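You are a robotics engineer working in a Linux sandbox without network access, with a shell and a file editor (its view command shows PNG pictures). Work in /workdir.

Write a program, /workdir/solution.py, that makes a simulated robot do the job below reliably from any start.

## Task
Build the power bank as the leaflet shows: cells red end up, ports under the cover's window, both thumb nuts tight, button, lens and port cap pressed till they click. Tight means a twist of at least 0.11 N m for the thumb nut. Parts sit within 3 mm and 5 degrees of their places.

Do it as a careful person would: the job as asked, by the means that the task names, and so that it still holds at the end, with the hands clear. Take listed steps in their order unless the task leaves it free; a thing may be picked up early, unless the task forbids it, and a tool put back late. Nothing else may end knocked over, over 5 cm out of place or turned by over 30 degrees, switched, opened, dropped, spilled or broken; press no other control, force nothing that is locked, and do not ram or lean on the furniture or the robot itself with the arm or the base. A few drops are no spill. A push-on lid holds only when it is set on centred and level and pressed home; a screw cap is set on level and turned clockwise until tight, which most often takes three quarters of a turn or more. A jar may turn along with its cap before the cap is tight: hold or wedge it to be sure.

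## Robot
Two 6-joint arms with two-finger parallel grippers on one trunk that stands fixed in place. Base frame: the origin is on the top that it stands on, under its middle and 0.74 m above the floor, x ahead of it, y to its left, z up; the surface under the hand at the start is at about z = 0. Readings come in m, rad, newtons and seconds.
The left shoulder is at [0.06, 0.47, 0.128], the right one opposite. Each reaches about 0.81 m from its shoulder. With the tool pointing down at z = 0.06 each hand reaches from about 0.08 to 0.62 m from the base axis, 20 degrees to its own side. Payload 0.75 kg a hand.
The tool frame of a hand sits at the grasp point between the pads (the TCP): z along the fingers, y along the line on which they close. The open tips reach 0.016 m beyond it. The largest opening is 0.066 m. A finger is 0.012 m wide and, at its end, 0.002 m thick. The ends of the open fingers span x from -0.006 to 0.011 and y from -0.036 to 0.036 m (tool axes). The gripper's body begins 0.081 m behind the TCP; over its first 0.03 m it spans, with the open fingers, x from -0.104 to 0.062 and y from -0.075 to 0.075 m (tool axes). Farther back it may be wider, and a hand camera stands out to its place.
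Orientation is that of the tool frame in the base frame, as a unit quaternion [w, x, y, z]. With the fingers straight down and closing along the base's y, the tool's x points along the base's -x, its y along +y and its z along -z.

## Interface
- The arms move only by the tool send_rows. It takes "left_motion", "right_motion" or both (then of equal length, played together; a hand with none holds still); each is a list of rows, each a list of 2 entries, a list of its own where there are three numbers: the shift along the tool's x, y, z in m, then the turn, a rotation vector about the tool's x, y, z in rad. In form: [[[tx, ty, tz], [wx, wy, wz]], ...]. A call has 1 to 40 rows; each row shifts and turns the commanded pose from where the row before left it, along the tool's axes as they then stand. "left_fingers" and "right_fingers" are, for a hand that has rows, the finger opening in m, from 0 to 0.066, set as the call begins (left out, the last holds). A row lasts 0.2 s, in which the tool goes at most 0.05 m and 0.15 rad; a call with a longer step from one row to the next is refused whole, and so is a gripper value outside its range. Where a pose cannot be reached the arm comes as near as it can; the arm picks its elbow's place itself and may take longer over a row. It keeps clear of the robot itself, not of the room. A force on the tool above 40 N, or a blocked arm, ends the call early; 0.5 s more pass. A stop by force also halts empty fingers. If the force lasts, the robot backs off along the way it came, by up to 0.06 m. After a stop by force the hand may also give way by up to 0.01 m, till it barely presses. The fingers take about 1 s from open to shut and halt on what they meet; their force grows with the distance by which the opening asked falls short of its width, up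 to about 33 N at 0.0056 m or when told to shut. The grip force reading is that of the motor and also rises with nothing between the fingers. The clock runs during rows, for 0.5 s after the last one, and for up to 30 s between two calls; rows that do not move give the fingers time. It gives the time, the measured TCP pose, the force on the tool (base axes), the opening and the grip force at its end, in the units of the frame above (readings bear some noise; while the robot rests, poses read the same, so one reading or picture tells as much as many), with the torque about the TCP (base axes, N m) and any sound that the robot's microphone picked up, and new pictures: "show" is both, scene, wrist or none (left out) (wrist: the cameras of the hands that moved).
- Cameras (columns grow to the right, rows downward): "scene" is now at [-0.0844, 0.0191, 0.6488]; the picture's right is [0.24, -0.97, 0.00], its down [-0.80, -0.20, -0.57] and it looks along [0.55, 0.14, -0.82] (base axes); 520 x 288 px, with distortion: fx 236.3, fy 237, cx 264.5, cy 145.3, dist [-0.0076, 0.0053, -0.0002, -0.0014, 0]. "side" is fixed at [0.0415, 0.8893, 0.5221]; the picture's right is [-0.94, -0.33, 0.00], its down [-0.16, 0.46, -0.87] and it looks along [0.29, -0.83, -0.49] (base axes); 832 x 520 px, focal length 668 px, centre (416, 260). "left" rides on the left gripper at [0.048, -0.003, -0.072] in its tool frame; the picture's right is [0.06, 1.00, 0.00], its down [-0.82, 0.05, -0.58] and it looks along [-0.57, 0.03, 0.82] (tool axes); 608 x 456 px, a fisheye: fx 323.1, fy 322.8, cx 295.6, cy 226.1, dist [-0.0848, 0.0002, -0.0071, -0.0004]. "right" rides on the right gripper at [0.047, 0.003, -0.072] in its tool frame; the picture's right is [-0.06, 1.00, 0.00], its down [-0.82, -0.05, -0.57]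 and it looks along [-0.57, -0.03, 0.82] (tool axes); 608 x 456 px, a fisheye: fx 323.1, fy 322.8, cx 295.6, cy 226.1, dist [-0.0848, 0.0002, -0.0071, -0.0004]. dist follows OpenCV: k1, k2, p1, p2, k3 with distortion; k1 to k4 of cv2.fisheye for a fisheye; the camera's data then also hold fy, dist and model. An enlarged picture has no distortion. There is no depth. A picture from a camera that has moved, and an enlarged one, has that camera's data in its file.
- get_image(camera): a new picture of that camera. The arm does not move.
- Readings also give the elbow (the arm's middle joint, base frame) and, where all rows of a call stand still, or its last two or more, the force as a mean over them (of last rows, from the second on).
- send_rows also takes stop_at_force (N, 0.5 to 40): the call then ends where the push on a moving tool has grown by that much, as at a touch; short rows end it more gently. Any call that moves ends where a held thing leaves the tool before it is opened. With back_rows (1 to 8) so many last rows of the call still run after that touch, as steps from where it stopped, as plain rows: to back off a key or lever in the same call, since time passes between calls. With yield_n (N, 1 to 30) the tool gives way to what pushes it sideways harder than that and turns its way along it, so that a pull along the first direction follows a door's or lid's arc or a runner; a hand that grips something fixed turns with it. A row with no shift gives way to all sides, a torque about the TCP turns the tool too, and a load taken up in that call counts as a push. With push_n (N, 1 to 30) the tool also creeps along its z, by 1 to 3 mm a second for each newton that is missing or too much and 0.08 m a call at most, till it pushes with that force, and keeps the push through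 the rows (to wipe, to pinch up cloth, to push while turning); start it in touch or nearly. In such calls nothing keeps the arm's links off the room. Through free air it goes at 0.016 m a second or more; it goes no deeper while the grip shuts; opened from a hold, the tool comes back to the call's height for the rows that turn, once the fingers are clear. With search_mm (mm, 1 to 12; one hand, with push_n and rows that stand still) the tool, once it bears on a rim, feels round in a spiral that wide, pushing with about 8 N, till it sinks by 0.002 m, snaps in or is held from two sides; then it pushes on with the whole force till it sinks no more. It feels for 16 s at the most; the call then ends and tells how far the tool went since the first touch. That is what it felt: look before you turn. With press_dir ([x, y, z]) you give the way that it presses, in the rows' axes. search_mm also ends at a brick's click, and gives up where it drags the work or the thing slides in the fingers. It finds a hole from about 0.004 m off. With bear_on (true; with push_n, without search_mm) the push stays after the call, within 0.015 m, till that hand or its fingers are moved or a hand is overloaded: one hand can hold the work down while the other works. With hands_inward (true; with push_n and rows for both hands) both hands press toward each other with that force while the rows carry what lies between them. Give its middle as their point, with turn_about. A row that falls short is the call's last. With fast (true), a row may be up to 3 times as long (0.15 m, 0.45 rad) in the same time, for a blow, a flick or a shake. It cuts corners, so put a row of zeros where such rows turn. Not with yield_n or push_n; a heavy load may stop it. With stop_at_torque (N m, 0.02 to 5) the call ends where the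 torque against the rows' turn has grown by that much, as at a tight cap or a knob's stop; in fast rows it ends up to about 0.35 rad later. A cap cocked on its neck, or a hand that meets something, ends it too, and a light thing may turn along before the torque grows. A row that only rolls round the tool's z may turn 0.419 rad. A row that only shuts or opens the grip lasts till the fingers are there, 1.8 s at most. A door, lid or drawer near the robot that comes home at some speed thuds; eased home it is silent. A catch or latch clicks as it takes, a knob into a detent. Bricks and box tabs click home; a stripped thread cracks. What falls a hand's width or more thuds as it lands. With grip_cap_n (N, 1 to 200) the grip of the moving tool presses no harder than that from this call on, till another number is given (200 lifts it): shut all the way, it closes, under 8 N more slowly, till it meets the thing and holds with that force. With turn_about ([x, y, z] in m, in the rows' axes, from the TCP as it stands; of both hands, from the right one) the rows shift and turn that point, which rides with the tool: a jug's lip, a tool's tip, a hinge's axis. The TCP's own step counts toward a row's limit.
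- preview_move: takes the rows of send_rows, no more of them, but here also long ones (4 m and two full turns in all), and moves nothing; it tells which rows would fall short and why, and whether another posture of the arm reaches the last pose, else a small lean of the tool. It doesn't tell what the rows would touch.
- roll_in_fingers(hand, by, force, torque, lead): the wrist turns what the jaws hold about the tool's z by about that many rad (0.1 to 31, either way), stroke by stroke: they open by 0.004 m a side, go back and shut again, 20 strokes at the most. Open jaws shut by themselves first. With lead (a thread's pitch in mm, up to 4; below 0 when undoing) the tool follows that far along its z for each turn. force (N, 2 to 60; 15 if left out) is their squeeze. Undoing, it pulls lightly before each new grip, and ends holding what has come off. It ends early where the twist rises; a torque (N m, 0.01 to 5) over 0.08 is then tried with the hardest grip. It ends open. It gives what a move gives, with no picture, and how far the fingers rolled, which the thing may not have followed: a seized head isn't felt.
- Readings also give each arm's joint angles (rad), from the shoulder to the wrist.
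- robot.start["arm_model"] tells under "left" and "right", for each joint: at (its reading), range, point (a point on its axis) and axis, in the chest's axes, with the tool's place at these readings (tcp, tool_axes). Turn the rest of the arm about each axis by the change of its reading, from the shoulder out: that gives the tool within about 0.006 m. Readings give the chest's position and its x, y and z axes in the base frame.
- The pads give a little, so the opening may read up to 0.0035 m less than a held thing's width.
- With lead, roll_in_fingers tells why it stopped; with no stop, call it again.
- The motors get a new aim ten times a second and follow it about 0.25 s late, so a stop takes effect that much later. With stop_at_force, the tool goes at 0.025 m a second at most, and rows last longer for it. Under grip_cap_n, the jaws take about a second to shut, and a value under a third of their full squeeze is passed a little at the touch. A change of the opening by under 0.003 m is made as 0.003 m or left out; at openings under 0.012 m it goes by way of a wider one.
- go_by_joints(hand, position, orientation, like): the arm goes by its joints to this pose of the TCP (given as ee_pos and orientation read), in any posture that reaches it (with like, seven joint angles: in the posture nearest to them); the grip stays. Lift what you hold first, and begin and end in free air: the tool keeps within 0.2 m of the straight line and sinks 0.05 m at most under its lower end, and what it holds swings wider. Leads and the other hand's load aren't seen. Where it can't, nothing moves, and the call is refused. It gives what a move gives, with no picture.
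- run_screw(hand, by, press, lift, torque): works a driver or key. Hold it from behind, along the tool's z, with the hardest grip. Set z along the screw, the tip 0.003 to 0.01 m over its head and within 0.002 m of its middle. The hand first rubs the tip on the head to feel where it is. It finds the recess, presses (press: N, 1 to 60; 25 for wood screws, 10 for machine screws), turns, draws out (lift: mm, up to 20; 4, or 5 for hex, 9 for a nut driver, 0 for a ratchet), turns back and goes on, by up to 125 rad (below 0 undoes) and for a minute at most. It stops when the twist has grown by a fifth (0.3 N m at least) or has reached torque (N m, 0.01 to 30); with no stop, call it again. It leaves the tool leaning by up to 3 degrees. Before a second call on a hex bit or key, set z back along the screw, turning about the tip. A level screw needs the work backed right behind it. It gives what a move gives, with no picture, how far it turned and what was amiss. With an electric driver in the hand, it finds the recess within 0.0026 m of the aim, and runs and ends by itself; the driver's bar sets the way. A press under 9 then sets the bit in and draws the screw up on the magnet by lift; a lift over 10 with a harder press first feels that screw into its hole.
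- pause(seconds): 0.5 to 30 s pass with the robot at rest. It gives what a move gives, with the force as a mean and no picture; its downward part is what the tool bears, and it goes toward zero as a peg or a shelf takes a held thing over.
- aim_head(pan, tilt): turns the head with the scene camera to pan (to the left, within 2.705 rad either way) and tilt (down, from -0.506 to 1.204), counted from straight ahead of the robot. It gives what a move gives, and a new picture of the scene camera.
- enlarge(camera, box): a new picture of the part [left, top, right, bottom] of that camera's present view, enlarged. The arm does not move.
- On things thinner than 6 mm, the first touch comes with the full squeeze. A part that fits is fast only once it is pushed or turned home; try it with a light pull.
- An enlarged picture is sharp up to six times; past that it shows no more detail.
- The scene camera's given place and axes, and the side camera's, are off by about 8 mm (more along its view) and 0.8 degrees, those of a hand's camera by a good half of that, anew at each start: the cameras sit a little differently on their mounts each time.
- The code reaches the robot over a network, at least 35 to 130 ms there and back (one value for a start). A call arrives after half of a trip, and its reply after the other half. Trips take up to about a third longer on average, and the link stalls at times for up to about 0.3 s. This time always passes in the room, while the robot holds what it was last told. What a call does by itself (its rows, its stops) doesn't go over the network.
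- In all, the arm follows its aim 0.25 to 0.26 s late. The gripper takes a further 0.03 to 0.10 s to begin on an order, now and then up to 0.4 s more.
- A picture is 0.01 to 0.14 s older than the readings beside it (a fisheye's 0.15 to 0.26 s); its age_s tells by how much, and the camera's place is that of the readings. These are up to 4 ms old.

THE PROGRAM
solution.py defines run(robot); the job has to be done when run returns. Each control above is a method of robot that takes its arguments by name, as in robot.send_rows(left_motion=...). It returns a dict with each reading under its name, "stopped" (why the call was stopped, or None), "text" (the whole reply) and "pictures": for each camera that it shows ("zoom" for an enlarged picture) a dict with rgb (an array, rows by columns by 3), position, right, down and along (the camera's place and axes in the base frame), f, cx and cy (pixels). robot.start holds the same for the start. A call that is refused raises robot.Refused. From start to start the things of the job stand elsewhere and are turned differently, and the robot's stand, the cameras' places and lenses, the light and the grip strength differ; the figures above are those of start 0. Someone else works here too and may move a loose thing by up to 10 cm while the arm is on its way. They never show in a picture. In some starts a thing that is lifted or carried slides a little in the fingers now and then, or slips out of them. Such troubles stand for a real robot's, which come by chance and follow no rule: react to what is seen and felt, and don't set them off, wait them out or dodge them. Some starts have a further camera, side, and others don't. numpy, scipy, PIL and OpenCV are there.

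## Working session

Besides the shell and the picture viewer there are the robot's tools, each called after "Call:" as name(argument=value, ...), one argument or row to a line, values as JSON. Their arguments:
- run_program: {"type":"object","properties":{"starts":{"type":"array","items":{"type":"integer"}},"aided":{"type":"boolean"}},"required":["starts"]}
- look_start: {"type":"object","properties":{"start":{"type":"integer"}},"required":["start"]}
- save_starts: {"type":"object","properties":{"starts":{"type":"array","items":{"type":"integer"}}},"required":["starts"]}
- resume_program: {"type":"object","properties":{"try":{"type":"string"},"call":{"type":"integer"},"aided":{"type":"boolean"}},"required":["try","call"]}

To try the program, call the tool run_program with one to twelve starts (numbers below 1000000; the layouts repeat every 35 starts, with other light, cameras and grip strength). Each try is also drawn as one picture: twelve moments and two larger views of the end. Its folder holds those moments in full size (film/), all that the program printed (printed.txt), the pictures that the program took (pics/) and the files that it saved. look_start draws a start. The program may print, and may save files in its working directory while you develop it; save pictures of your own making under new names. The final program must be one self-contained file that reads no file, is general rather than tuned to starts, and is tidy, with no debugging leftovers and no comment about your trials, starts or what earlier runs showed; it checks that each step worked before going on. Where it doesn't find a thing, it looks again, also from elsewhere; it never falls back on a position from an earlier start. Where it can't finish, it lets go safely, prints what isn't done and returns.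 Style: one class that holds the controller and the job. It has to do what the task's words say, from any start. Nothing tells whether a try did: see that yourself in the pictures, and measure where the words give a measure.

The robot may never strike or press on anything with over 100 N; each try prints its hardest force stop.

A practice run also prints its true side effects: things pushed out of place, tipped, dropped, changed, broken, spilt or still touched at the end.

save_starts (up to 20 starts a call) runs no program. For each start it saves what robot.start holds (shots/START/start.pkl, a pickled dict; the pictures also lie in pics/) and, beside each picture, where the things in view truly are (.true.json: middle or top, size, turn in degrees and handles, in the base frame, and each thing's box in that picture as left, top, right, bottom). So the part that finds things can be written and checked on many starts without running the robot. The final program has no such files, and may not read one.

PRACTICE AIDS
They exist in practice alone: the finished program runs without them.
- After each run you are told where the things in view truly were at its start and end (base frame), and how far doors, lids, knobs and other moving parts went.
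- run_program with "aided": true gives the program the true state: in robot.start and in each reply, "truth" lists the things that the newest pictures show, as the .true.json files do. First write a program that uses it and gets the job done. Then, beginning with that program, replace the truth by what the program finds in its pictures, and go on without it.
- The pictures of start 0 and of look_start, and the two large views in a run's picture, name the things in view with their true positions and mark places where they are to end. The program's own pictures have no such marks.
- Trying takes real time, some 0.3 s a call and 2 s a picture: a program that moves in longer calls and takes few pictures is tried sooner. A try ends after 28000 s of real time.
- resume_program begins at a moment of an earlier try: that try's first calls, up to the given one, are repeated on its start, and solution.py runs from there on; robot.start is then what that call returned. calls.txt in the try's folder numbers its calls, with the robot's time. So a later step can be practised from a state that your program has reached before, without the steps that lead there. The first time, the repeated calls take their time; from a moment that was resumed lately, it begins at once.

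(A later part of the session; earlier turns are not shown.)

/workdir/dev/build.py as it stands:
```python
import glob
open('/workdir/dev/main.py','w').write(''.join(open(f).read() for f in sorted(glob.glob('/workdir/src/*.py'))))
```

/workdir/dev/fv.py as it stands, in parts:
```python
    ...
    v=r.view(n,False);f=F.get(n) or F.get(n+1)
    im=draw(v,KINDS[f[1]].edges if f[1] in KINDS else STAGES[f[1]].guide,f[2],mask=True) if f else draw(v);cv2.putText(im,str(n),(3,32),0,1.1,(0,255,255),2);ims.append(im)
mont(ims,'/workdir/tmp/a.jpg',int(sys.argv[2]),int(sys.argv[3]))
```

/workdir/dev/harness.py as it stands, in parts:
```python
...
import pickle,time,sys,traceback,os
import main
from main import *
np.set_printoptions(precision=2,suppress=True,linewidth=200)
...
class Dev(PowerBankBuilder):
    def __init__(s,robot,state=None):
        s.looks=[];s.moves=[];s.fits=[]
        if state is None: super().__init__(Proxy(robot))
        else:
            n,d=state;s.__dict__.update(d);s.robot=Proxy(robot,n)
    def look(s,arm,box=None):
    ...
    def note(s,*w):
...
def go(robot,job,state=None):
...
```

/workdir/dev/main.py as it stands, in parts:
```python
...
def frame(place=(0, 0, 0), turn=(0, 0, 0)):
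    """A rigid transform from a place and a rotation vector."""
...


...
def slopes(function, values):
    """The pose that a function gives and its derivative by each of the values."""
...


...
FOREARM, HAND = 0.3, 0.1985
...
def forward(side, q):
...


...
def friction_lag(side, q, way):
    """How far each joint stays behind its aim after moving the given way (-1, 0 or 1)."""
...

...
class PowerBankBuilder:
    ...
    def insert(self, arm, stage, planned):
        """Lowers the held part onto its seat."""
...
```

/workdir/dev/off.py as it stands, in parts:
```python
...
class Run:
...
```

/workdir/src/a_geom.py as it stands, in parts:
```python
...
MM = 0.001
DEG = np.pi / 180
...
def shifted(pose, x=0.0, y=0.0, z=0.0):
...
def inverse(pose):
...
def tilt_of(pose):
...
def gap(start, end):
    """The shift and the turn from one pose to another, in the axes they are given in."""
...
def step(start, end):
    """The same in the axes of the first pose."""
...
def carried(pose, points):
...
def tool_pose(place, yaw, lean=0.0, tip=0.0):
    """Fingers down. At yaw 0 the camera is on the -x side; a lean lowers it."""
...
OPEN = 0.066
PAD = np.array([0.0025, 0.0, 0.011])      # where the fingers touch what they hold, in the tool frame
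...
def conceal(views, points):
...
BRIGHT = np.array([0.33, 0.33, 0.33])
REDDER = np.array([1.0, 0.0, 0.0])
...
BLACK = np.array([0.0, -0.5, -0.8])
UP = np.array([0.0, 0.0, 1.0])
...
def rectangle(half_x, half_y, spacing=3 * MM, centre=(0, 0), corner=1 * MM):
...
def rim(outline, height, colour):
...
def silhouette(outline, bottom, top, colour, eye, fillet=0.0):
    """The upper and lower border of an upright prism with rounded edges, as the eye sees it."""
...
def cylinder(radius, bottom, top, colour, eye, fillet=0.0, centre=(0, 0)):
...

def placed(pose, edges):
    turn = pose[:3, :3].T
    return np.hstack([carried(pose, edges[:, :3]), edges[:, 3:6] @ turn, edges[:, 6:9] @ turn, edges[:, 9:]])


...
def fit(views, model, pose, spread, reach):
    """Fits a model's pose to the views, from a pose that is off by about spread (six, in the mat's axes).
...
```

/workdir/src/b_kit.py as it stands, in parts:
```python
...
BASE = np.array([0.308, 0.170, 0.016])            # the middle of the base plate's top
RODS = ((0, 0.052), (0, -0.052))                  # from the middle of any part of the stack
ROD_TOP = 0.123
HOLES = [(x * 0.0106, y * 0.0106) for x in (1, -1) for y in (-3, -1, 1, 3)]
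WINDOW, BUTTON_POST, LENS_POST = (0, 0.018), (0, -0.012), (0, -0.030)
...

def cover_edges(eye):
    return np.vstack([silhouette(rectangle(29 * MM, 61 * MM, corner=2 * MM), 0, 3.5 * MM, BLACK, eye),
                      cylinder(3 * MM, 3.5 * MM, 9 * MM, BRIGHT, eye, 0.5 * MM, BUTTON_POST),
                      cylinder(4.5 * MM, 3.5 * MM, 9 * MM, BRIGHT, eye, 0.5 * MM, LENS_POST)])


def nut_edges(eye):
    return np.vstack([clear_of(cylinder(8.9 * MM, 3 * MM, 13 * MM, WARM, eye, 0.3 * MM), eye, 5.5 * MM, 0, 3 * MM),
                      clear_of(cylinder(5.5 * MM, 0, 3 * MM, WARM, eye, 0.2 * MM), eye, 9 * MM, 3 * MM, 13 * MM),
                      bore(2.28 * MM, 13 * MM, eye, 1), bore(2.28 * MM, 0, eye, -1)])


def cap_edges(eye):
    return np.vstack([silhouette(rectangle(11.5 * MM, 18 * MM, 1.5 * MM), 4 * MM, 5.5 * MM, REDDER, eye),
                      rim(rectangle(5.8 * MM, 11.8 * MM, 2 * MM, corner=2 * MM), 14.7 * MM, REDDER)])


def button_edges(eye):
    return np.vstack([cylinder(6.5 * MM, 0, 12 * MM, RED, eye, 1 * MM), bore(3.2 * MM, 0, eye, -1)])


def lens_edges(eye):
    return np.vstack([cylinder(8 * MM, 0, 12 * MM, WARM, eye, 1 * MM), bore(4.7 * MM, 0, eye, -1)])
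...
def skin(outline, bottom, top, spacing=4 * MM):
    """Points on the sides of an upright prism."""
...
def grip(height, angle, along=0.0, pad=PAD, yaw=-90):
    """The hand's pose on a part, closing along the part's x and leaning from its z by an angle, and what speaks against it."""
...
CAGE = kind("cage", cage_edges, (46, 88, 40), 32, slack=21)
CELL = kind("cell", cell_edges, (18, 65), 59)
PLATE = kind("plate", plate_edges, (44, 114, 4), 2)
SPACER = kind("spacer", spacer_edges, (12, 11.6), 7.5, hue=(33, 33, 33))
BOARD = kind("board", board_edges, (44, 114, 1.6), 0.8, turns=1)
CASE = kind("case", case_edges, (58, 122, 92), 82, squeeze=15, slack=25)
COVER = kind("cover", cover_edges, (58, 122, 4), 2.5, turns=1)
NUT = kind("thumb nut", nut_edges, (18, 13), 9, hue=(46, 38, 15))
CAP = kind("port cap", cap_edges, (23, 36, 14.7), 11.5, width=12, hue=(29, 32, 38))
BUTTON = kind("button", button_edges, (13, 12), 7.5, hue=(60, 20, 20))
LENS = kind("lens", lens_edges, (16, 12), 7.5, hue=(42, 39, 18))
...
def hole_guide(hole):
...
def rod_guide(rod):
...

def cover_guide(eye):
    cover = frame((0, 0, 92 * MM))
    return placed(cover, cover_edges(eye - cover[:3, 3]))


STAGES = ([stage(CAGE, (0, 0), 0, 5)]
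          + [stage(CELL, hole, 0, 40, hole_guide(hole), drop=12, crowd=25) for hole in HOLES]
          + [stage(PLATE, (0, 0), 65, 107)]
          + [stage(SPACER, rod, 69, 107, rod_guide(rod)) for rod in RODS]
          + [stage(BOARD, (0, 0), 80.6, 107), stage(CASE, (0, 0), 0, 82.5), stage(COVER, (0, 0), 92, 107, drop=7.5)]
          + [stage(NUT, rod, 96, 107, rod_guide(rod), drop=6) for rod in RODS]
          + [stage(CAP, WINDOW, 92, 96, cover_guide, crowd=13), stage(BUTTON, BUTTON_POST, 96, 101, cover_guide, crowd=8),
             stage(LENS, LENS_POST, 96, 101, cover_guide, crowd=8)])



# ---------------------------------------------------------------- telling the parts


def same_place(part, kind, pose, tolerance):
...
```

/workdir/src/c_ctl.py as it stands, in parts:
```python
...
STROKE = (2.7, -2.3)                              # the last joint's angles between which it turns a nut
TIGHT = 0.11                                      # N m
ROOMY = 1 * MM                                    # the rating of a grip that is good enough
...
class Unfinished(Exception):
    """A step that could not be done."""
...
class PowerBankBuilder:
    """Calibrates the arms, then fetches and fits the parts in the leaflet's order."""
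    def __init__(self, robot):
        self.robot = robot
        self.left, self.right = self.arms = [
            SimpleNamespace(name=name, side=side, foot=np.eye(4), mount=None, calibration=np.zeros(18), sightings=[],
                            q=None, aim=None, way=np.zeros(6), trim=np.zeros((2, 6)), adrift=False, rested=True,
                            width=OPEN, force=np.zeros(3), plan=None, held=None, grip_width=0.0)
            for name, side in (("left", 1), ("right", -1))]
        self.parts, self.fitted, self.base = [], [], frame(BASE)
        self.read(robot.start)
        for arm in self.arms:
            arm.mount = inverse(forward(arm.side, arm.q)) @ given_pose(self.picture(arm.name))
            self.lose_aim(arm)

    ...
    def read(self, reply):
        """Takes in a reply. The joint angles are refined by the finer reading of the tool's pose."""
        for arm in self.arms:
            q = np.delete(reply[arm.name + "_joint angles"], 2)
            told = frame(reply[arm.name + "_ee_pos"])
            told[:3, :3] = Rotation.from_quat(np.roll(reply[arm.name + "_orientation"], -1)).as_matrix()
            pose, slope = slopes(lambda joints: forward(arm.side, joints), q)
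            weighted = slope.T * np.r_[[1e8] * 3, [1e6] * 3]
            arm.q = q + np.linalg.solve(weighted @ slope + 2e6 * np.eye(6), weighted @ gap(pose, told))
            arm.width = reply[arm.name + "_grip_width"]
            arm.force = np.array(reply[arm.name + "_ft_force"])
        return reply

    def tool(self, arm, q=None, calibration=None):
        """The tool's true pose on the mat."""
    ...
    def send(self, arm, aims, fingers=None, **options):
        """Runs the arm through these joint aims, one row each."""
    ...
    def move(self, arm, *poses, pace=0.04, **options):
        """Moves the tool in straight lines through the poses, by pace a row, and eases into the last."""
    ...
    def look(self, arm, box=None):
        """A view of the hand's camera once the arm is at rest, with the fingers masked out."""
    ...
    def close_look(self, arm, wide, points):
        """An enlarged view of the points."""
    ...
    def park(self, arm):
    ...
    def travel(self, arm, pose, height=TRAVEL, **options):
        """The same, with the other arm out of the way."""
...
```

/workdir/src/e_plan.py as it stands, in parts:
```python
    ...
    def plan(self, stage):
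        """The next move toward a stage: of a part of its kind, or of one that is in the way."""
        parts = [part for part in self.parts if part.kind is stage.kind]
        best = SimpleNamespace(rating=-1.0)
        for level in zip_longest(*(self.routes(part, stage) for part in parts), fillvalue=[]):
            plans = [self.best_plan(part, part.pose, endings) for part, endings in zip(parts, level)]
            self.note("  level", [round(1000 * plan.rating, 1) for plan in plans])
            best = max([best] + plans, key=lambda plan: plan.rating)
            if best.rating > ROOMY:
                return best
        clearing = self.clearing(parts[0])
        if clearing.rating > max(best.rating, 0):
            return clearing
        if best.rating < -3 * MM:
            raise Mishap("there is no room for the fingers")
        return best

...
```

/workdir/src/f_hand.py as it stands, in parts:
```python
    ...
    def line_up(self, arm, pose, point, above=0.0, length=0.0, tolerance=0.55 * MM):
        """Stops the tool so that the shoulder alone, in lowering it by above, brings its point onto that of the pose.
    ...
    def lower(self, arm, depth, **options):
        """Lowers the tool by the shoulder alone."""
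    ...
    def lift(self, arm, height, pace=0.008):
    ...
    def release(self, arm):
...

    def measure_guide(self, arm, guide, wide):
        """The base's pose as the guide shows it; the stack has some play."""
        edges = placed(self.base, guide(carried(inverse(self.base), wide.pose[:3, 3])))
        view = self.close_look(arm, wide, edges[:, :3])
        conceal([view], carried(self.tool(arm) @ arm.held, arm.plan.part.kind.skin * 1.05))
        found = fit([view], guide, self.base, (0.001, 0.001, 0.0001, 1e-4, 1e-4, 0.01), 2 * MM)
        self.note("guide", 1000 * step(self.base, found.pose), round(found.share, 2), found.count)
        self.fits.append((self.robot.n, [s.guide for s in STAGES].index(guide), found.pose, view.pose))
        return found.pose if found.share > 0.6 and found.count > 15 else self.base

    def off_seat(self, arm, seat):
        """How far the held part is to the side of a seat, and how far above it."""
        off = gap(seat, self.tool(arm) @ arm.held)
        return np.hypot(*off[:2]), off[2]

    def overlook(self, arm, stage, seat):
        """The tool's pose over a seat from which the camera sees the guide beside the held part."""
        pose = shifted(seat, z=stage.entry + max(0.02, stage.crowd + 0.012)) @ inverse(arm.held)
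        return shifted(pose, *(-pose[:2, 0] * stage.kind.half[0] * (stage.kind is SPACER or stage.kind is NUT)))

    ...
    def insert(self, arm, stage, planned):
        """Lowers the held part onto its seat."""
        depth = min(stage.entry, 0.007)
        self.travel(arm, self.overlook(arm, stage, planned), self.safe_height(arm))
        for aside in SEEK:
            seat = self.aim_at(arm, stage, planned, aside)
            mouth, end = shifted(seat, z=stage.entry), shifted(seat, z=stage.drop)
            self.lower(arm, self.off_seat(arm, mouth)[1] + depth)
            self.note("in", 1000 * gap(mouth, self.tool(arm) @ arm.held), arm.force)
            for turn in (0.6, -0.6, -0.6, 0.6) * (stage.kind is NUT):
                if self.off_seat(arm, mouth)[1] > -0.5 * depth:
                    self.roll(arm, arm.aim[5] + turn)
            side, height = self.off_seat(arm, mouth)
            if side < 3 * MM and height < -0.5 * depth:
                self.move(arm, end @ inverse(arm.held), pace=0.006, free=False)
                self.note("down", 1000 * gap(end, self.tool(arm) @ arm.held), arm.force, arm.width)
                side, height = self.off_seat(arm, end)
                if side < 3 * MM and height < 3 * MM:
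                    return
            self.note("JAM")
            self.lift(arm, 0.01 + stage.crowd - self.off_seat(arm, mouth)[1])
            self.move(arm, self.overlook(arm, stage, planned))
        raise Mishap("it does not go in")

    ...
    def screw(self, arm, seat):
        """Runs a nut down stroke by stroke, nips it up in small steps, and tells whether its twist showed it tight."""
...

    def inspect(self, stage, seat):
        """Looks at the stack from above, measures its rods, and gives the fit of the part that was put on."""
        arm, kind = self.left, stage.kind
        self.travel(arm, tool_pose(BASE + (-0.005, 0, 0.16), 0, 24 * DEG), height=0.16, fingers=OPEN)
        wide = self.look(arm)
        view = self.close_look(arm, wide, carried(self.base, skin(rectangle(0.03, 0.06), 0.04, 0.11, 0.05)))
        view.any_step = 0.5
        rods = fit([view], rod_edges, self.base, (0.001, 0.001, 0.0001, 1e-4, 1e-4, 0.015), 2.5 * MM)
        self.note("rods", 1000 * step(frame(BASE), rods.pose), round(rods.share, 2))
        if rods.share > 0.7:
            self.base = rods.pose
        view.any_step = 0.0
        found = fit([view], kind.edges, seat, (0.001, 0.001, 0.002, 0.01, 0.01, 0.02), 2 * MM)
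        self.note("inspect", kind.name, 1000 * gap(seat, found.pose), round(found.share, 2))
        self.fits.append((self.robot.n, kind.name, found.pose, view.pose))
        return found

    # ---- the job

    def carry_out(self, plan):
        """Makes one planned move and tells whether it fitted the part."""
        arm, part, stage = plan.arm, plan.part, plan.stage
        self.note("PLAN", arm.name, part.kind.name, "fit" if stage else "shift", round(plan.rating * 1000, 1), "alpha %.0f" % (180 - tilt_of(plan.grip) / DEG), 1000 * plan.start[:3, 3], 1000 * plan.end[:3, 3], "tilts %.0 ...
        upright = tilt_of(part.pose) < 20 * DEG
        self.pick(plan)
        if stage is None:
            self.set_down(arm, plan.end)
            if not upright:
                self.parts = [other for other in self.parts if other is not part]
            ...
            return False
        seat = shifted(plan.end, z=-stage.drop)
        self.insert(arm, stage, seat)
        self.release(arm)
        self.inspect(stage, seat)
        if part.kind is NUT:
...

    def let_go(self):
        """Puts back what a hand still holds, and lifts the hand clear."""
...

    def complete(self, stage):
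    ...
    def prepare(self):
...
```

```bash
cd /workdir; cat > tmp/m.py <<'EOF'
import sys,re;sys.path.insert(0,'/workdir/dev')
from off import *
for name in('027_start0','027_start12','027_start18','034_start0'):
  for back in(0,HAND):
    r=Run(name);C={c[0]:c for c in r.calls};X=[];Y=[];Q=[];adrift=False
    M={m['n']:m for m in r.moves}
    for n in sorted(C):
        c=C[n]
        if c[1]=='go_by_joints' and c[2]['hand']=='left': adrift=False
        if n in M and M[n]['arm']=='left':
            m=M[n]
            if m['stopped'] or 'out of reach' in c[3]['text']: adrift=True
            if adrift or abs(m['q']-m['aims'][-1]).max()>.2 or m['q'][2]<.9: continue
            T,J=slopes(lambda q:forward(1,q)@frame((0,0,-back)),m['q']);W=np.r_[c[3]['left_ft_force'],c[3]['left_ft_torque']]
            y=-J.T@W;y[3:]=-(J[3:].T@W[3:])[3:]
            Y.append(y);X.append(m['aims'][-1]-m['q']);Q.append(friction_lag(1,m['q'],np.zeros(6)))
    X,Y,Q=map(np.array,(X,Y,Q));out=[]
    for i in range(6):
        A=np.c_[X[:,i],np.ones(len(X)),Q[:,1]];k=np.linalg.lstsq(A,Y[:,i],rcond=None)[0];out.append('%.1f(%.2f,%.2f)'%(k[0],np.std(Y[:,i]),np.std(Y[:,i]-A@k)))
    print(name,back,len(X),*out)
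r=Run('034_start0')
for m in r.moves:
    if m['n'] in(763,764,765,766,767,768,780,781,782,783): print(m['n'],1000*(m['aims'][-1]-m['q']),m['force'],m['q'])
EOF
python3 tmp/m.py
```

```text
027_start0 0 284 20.7(0.37,0.36) 64.7(1.42,1.03) 200.3(2.24,1.77) 8.0(0.08,0.07) 15.9(0.27,0.25) 1.1(0.03,0.03)
027_start0 0.1985 284 39.8(0.30,0.28) 117.5(1.86,0.61) 127.2(1.19,0.81) 8.0(0.08,0.07) 15.9(0.27,0.25) 1.1(0.03,0.03)
027_start12 0 345 5.8(0.41,0.41) 66.8(1.57,1.19) 231.4(2.22,1.60) 6.5(0.07,0.07) 28.2(0.26,0.21) 0.4(0.03,0.03)
027_start12 0.1985 345 28.6(0.32,0.29) 118.5(1.88,0.55) 133.8(1.18,0.77) 6.5(0.07,0.07) 28.2(0.26,0.21) 0.4(0.03,0.03)
027_start18 0 324 13.7(0.42,0.42) 48.6(1.65,1.45) 250.4(2.91,2.19) 7.4(0.08,0.08) 21.3(0.26,0.24) -0.1(0.03,0.03)
027_start18 0.1985 324 25.7(0.27,0.25) 115.3(1.97,0.65) 130.4(1.35,0.91) 7.4(0.08,0.08) 21.3(0.26,0.24) -0.1(0.03,0.03)
034_start0 0 418 19.0(0.37,0.36) 104.9(2.94,1.55) 229.3(2.79,1.92) 8.2(0.10,0.09) 12.3(0.29,0.26) 3.3(0.04,0.03)
034_start0 0.1985 418 31.9(0.32,0.29) 166.2(4.07,0.88) 160.4(2.09,1.54) 8.2(0.10,0.09) 12.3(0.29,0.26) 3.3(0.04,0.03)
763 [  1.48 -18.13  -6.62  -0.92  -0.44   2.25] [-1.7  0.4 -3.8] [ 0.76 -0.02  1.85  0.04  1.28  0.02]
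764 [ 2.22 25.2  -3.27 -0.67 -2.    4.05] [-10.9   9.9  12.2] [ 0.76 -0.01  1.85  0.04  1.29  0.02]
765 [ 2.23 20.3   2.68  1.73 -1.51  8.99] [-7.1  8.3 11.2] [ 0.76 -0.01  1.84  0.04  1.28  0.61]
766 [-0.77 20.02  2.56 -1.16 -2.94 -3.07] [-5.6  4.9 14.1] [ 0.77 -0.01  1.84  0.04  1.29  0.03]
767 [ -1.79  19.3    2.41  -2.62  -3.01 -13.31] [-3.8  4.7 16.1] [ 0.77 -0.01  1.84  0.05  1.29 -0.56]
768 [ 0.26 18.36  3.45  0.84  0.45 12.87] [-0.8  0.1 17.6] [ 0.77 -0.01  1.84  0.04  1.28  0.01]
780 [ 0.44 20.61  3.12  2.48 -1.24  8.93] [-2.5  2.5 14.2] [ 0.76 -0.02  1.85  0.05  1.27  0.61]
781 [-0.27 19.64  3.14  1.15 -2.4  -9.92] [-6.2  5.5 17.7] [ 0.76 -0.02  1.85  0.05  1.27  0.03]
782 [-0.2  19.42  2.39 -1.22 -2.69 -5.86] [-6.6  6.4 13.7] [ 0.76 -0.02  1.85  0.05  1.27 -0.58]
783 [ 0.62 18.46  3.33  1.54 -0.86  9.33] [-4.1  3.4 15.7] [ 0.76 -0.01  1.85  0.05  1.27  0.01]
```

```bash
cd /workdir
grep -h -E " (inspect|rods) " runs/027_start*/log.txt | awk '{ $1=""; print}' | cut -c1-90 | sort -s -k1,2 | awk '/inspect cell/{if(++c%4)next}/ rods/{if(++r%5)next}{print}'
```

```text
 inspect board [-0.73 -0.34 0.66 14. -2.58 8.2 ] 0.79
 inspect board [-0.19 0.84 0.33 11.59 -4.92 3.75] 0.78
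 inspect board [-0.16 -0.07 0.23 10.66 -3.14 2.37] 0.77
 inspect cage [ 0.36 -0.04 0.04 -3.87 -10.71 -2.1 ] 0.95
 inspect cage [-0.13 -0.34 0.19 -0.3 3.02 1.98] 0.87
 inspect cage [ 1.37 -0.57 -0.61 -5.36 -29.11 1.69] 0.9
 inspect cage [ 1.03 -0.6 -0.48 -1.6 -29. -2.35] 0.91
 inspect case [-0.12 -0.49 -0.88 -7.81 3.68 -5.37] 0.86
 inspect case [-0.17 -0.6 -1.16 -4.8 2.58 0.03] 0.88
 inspect case [ 0.27 0.12 -0.95 -5.64 1.63 -1.71] 0.89
 inspect cell [-0.14 -0.48 -0.34 7.41 -2.66 0. ] 0.62
 inspect cell [ 0.02 -0.09 0.22 -1.02 -0.82 -0. ] 0.62
 inspect cell [-0.07 -0.49 0.34 0.49 -4.32 -0. ] 0.62
 inspect cell [ 0.21 -0.49 0.12 1.87 0.01 -0. ] 0.62
 inspect cell [-0.37 -0.13 -0.17 -1.68 -7.23 0. ] 0.62
 inspect cell [ 0.03 -0.58 0.36 0.07 -2.52 -0. ] 0.58
 inspect cell [-0.06 -0.56 -0.12 -4.19 -8.24 -0.01] 0.62
 inspect cell [-0. -0.24 0.52 -1.33 -2.51 -0. ] 0.61
 inspect cover [-0.79 -0.02 0.21 -0.62 4.54 -2.69] 0.97
 inspect cover [-0.46 -0.41 0.36 0.42 5.19 2.36] 0.99
 inspect cover [ -0.47 -0.89 0.49 -5.23 -22.88 -2.12] 0.7
 inspect plate [ 0.22 0.49 -1.08 -0.35 10.96 -3.51] 0.93
 inspect plate [ 0.43 0.69 -1.13 -0.3 9.43 4.72] 0.92
 inspect plate [-0.42 -0.09 -0.93 0.66 9.71 -1.64] 0.95
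 inspect plate [ 0.61 0.63 -0.94 -1.74 8.17 -2.61] 0.91
 inspect spacer [-0.23 -0.96 0.87 -0.78 -4.88 0. ] 0.68
 inspect spacer [-1.11 -0.13 0.44 -2.66 -2.14 0. ] 0.82
 inspect spacer [-0.63 -0.68 0.73 -0.17 -4. 0. ] 0.73
 inspect spacer [-0.73 0.73 0.57 -1.67 -4.8 -0. ] 0.77
 inspect spacer [-0.19 -0.58 0.91 2.93 -3.45 0. ] 0.65
 inspect spacer [ 0.46 -0.88 0.55 3.11 -4.61 0. ] 0.66
 inspect spacer [-0.19 0.18 0.55 -1.35 -6.32 0. ] 0.69
 rods [ 0.5 -0.28 0.47 0. 0. -4.64] 1.0
 rods [-0.01 -0.04 0.25 -0. 0. 0.81] 1.0
 rods [-0.07 0.3 0.39 0. 0. 5.29] 1.0
 rods [-0.14 0.28 0.2 0. 0. 1.08] 0.92
 rods [-0.21 0.12 0.54 0. 0. 0.78] 0.92
 rods [-0.24 0.03 0.62 0. 0. -0.34] 0.94
 rods [-0.29 0.17 0.55 0. 0. 0.09] 0.96
 rods [-0.38 -0.73 0.58 0. 0. 6.94] 0.96
 rods [-0.74 -0.47 0.55 0. 0. 4.29] 0.92
 rods [0.18 0.14 0.48 0. 0. 9.48] 0.96
 rods [0.36 0.24 0.52 0. 0. 6.71] 0.98
```

```bash
cd /workdir; python3 - <<'EOF'
def sub(p,*pairs):
    p='/workdir/src/'+p;s=open(p).read()
    for a,b in pairs:
        assert s.count(a)==1,(p,a,s.count(a))
        s=s.replace(a,b)
    open(p,'w').write(s)
def cut(p,a,b,new):
    p='/workdir/src/'+p;s=open(p).read();i=s.index(a);j=s.index(b,i+1) if b else len(s);open(p,'w').write(s[:i]+new+s[j:])
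open('/workdir/dev/ed.py','w').write('''def sub(p,*pairs):
    p='/workdir/src/'+p;s=open(p).read()
    for a,b in pairs:
        assert s.count(a)==1,(p,a,s.count(a))
        s=s.replace(a,b)
    open(p,'w').write(s)
def cut(p,a,b,new):
    p='/workdir/src/'+p;s=open(p).read();i=s.index(a);j=s.index(b,i+1) if b else len(s);open(p,'w').write(s[:i]+new+s[j:])
''')
sub('a_geom.py',('''def placed(pose, edges):''','''def past(edges, eye, half_x, half_y, height):
    """The samples that the eye sees neither before nor behind a level rectangle."""
    crossings = edges[:, :2] + (eye[:2] - edges[:, :2]) * (height - edges[:, 2:3]) / (eye[2] - edges[:, 2:3])
    return edges[np.any(np.abs(crossings) > (half_x, half_y), axis=1)]


def placed(pose, edges):'''))
cut('b_kit.py','def cover_edges','def nut_edges','''def cover_edges(eye):
    return np.vstack([silhouette(rectangle(29 * MM, 61 * MM, corner=2 * MM), 0, 5 * MM, BLACK, eye, 1.2 * MM),
                      cylinder(3.05 * MM, 5.2 * MM, 10.5 * MM, BRIGHT, eye, 0.2 * MM, BUTTON_POST),
                      cylinder(4.5 * MM, 5.2 * MM, 10.5 * MM, BRIGHT, eye, 0.2 * MM, LENS_POST)])


''')
cut('b_kit.py','def cap_edges','def button_edges','''def cap_edges(eye):
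    rib, grey = rectangle(5.9 * MM, 11.7 * MM, 2 * MM, corner=2 * MM), np.array([1.0, 0.0, -0.4])
    flange = silhouette(rectangle(11.5 * MM, 17.9 * MM, 1.5 * MM), 4.1 * MM, 6.2 * MM, grey, eye, 0.6 * MM)
    foot = rim(rib, 6.2 * MM, -BRIGHT)
    return np.vstack([past(flange, eye, 6.4 * MM, 12.2 * MM, 15.8 * MM),
                      past(silhouette(rib, 6 * MM, 15.8 * MM, grey, eye, 1 * MM), eye, 12 * MM, 18.4 * MM, 6.2 * MM),
                      foot[((foot[:, :3] - eye) * foot[:, 6:9]).sum(1) > 0.3 * eye[2]]])


''')
cut('b_kit.py','def cover_guide','# ---------------------------------------------------------------- telling','''def cover_guide(eye):
    cover = frame((0, 0, 92 * MM))
    window = rim(rectangle(8.5 * MM, 15 * MM, 1.5 * MM, WINDOW), 5.2 * MM, -REDDER)
    return placed(cover, np.vstack([cover_edges(eye - cover[:3, 3]), window]))


STAGES = ([stage(CAGE, (0, 0), 0, 5)]
          + [stage(CELL, hole, 0, 40, hole_guide(hole), drop=12, crowd=25) for hole in HOLES]
          + [stage(PLATE, (0, 0), 65, 107.5)]
          + [stage(SPACER, rod, 69, 107.5, rod_guide(rod)) for rod in RODS]
          + [stage(BOARD, (0, 0), 80.6, 107.5), stage(CASE, (0, 0), 0, 82.5), stage(COVER, (0, 0), 92, 107.5, drop=7.5)]
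          + [stage(NUT, rod, 97, 107.5, rod_guide(rod), drop=5) for rod in RODS]
          + [stage(BUTTON, BUTTON_POST, 97, 103, cover_guide), stage(LENS, LENS_POST, 97, 103, cover_guide, crowd=7),
             stage(CAP, WINDOW, 93, 97, cover_guide, crowd=13)])
SNAPPING = (BUTTON, LENS, CAP)


''')
sub('b_kit.py',('ROD_TOP = 0.123\n','ROD_TOP = 0.1235\n'),('(58, 122, 4), 2.5','(58, 122, 5), 2.5'),('(23, 36, 14.7), 11.5','(23, 36, 16), 13'))
sub('c_ctl.py',('''        self.parts, self.fitted, self.base = [], [], frame(BASE)
''','''        self.parts, self.fitted, self.base, self.clicks = [], [], frame(BASE), 0
'''),('''            arm.force = np.array(reply[arm.name + "_ft_force"])
''','''            arm.force = np.array(reply[arm.name + "_ft_force"])
        self.clicks += any(word in str(reply.get("heard")) for word in ("snap", "click"))
'''),('''TIGHT = 0.11 ''','''STIFFNESS = 150                                   # N m/rad, of shoulder and elbow
PUSHES = (8, 15, 22, 29, 45)                      # N
TIGHT = 0.11 '''))
cut('f_hand.py','    def measure_guide','    def off_seat','''    def measure_stack(self, view, guide):
        """Takes the stack's pose from a guide, if that shows well; the stack has some play."""
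        for part in self.fitted:
            if part.kind is NUT or part.kind in SNAPPING:
                conceal([view], carried(part.pose, part.kind.skin * 1.1))
        found = fit([view], guide, self.base, (0.001, 0.001, 0.0001, 1e-4, 1e-4, 0.012), 2.5 * MM)
        self.note("stack", 1000 * step(frame(BASE), found.pose), round(found.share, 2), found.count)
        self.fits.append((self.robot.n, ([s.guide for s in STAGES] + [guide]).index(guide), found.pose, view.pose))
        return found.pose if found.share > 0.65 and found.count > 15 else self.base

    def measure_guide(self, arm, guide, wide):
        edges = placed(self.base, guide(carried(inverse(self.base), wide.pose[:3, 3])))
        view = self.close_look(arm, wide, edges[:, :3])
        conceal([view], carried(self.tool(arm) @ arm.held, arm.plan.part.kind.skin * 1.05))
        return self.measure_stack(view, guide)

''')
sub('f_hand.py',('(stage.kind is SPACER or stage.kind is NUT)))','(stage.kind.round and stage.kind is not CELL)))'),
('''        depth = min(stage.entry, 0.007)
''','''        inside = -0.5 * min(stage.entry, 0.007)
'''),
('self.off_seat(arm, mouth)[1] + depth)','self.off_seat(arm, mouth)[1] + 0.007)'),
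('''[1] > -0.5 * depth:''','''[1] > inside:'''),
('''            if side < 3 * MM and height < -0.5 * depth:
                self.move(arm, end @ inverse(arm.held), pace=0.006, free=False)
''','''            if side < 3 * MM and height < inside:
                if self.off_seat(arm, end)[1] > 2.5 * MM:
                    self.move(arm, end @ inverse(arm.held), pace=0.006, free=False)
'''))
cut('f_hand.py','    def inspect(self','    # ---- the job','''    def press(self, arm, kind, place):
        """Presses on a part with the shut fingers, ever harder till it clicks."""
        tip, clicks = np.array([PAD[0], 0, 0.0165]), self.clicks
        pose = place @ grip(kind.height, 0, pad=tip).pose
        self.travel(arm, shifted(pose, z=0.025), height=0.16, fingers=0, grip_cap_n=200)
        self.line_up(arm, pose, tip, 0.008)
        self.lower(arm, self.tool(arm)[2, 3] - pose[2, 3] + 2 * MM)
        touching = arm.aim
        self.note("touch", 1000 * gap(pose, self.tool(arm)), arm.force)
        yielding = -slopes(lambda q: self.tool(arm, q) @ frame(-HAND * UP), arm.q)[1][2] / STIFFNESS
        for force in PUSHES:
            if self.clicks == clicks and not arm.adrift:
                self.send(arm, np.linspace(arm.aim, touching + force * yielding, 3)[1:])
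                self.note("push", force, 1000 * gap(pose, self.tool(arm)), arm.force)
        if not arm.adrift:
            self.send(arm, np.linspace(arm.aim, touching, 4)[1:])
        self.lift(arm, 0.03, 0.012)

    def inspect(self, stage):
        """Looks at the stack from above and gives the pose of the part that was put on, if it shows there."""
        arm, kind = self.left, stage.kind
        for place, yaw, lean in OVERVIEWS:
            self.travel(arm, tool_pose(BASE + place, yaw * DEG, lean * DEG), height=0.16, fingers=OPEN)
            view = self.close_look(arm, self.look(arm), carried(self.base, skin(rectangle(0.03, 0.06), 0.04, 0.11, 0.05)))
            seat = self.base @ stage.seat
            found = max((fit([view], kind.edges, shifted(seat, z=height), (0.001, 0.001, 0.002, 0.02, 0.02, 0.02), 2.5 * MM)
                         for height in (0, 0.005, 0.01)), key=lambda guess: guess.share)
            self.fits.append((self.robot.n, kind.name, found.pose, view.pose))
            covered = any(part.kind is COVER for part in self.fitted) or kind is COVER
            view.any_step = 0.0 if covered else 0.5
            self.base = self.measure_stack(view, cover_guide if covered else rod_edges)
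            self.note("inspect", kind.name, 1000 * gap(self.base @ stage.seat, found.pose), round(found.share, 2))
            if found.share > 0.5:
                return found.pose
        return None

    def secure(self, part, stage, clicks):
        """Tightens or presses a part that is put on, where it needs that, and tells whether it is then in its place."""
        arm, kind, tight = self.left, part.kind, False
        for attempt in range(4):
            pose = self.inspect(stage)
            seat = self.base @ stage.seat
            part.pose = seat if pose is None else pose
            off, upright = gap(seat, part.pose), shifted(seat, *gap(seat, part.pose)[:3])
            if np.hypot(*off[:2]) > 2.5 * MM or tilt_of(part.pose) > 4.5 * DEG:
                return False
            if kind is NUT and not tight:
                tight = attempt < 3 and self.screw(arm, shifted(seat, *off[:2]))
            elif kind in SNAPPING and self.clicks == clicks:
                if attempt < 3:
                    self.press(arm, kind, upright)
            else:
                return off[2] < 3 * MM
        raise Unfinished(f"the {kind.name} does not " + ("get tight" if kind is NUT else "click"))

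''')
cut('f_hand.py','''        seat = shifted(plan.end, z=-stage.drop)
''','    def let_go','''        clicks = self.clicks
        self.insert(arm, stage, shifted(plan.end, z=-stage.drop))
        self.release(arm)
        if not self.secure(part, stage, clicks):
            self.note("JAM: not in place")
            return False
        self.parts = [other for other in self.parts if other is not part]
        self.fitted.append(part)
        return True

''')
sub('c_ctl.py',('PARK = ','''OVERVIEWS = (((-0.005, 0, 0.16), 0, 24), ((0, 0.01, 0.17), -90, 5))      # of the stack: from the base plate, yaw, lean
PARK = '''))
sub('e_plan.py',('''        parts = [part for part in self.parts if part.kind is stage.kind]
''','''        parts = [part for part in self.parts if part.kind is stage.kind]
        parts = [part for part in parts if same_place(part, stage.kind, self.base @ stage.seat, 0.02)] or parts
'''))
open('/workdir/src/f_hand.py','a').write('''
    def build(self):
        try:
            self.prepare()
            for stage in STAGES:
                self.complete(stage)
            print("The power bank is built.")
        except (Unfinished, Mishap, self.robot.Refused) as trouble:
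            print(f"Stopped: {trouble}. Not fitted:", ", ".join(stage.kind.name for stage in STAGES[len(self.fitted):]))
            self.let_go()
        for arm in self.arms:
            self.park(arm)


def run(robot):
    PowerBankBuilder(robot).build()
''')
EOF
python3 dev/build.py; sed -i 's/^import main$/import main/; s/^from main import \*$/from main import *\ndel run/' dev/harness.py
sed -i 's/else: *$/else:/; s/n,d=state;s.__dict__.update(d)/n,d=state;s.clicks=0;s.__dict__.update(d)/' dev/harness.py
sed -i 's/else STAGES\[f\[1\]\].guide/else STAGES[f[1]].guide if f[1]<20 else rod_edges/' dev/fv.py
cat > solution.py <<'EOF'
import sys; sys.path.insert(0,'/workdir/dev')
from harness import *
def job(b):
    b.base[2,3]=.016
    for p in b.parts:
        if p.kind is CAP: p.pose[2,3]=.008
    for st in STAGES[15:]: b.complete(st)
    b.park(b.left)
def run(robot): go(robot,job,'/workdir/runs/027_start0/ck_15.pkl')
EOF
grep -n "clicks" dev/harness.py | cut -c1-120
```

```text
33:            n,d=state;s.clicks=0;s.__dict__.update(d);s.robot=Proxy(robot,n)
```

Call:
resume_program(
  try="027_start0",
  call=600,
)

```text
start 0: the program ran to its end; ended at 1615 s after 391 calls; force stops 1, the hardest at 40 N; side effects: none; picture: runs/036_start0/film.png
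truly, at the start (base frame, m): cell cage middle [0.456, 0.183, 0.028], turned -122.0 degrees; cell middle [0.264, 0.478, 0.041], turned 172.0 degrees; cell middle [0.248, 0.39, 0.041], turned -90.0 degrees; cell middle [0.248, 0.34, 0.041], turned -90.0 degrees; cell middle [0.248, 0.29, 0.041], turned -90.0 degrees; cell middle [0.3, 0.44, 0.041], turned -90.0 degrees; cell middle [0.3, 0.39, 0.041], turned -90.0 degrees; cell middle [0.3, 0.34, 0.041], turned -90.0 degrees; cell middle [0.3, 0.29, 0.041], turned -90.0 degrees; contact plate middle [0.251, 0.01, 0.022], turned -90.0 degrees; spacer middle [0.325, -0.149, 0.006], turned -97.0 degrees; spacer middle [0.215, -0.084, 0.014], turned 175.0 degrees; charger board middle [0.331, 0.01, 0.026], turned -90.0 degrees; orange case middle [0.413, 0.405, 0.054], turned -90.0 degrees; top cover middle [0.418, 0.01, 0.026], turned -90.0 degrees; thumb nut middle [0.241, -0.15, 0.009], turned -64.0 degrees
truly, at the end (base frame, m): charger board middle [0.307, 0.17, 0.103], turned -91.0 degrees; orange case middle [0.307, 0.171, 0.062], turned -91.0 degrees; top cover middle [0.308, 0.17, 0.113], turned -91.0 degrees; thumb nut middle [0.306, 0.118, 0.119], turned -112.0 degrees; thumb nut middle [0.309, 0.222, 0.119], turned -141.0 degrees; button cap middle [0.308, 0.158, 0.119], turned -152.0 degrees; torch lens middle [0.307, 0.14, 0.119], turned -95.0 degrees; port cap middle [0.308, 0.189, 0.118], turned 89.0 degrees; small flat plug middle [0.366, -0.432, 0.004], turned -90.0 degrees; white charging lead middle [0.267, -0.458, 0.002]; wide plug middle [0.367, -0.36, 0.005], turned -90.0 degrees; wide plug middle [0.367, -0.484, 0.005], turned -90.0 degrees; black charging lead middle [0.267, -0.334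, 0.002]; round pin plug middle [0.37, -0.308, 0.005], turned -90.0 degrees; wide plug middle [0.367, -0.556, 0.005], turned -90.0 degrees; black phone middle [0.501, -0.372, 0.032], turned -90.0 degrees
874 stage 17 JAM
fitted 20 cpu 30.6 clock 1615 calls 991
```

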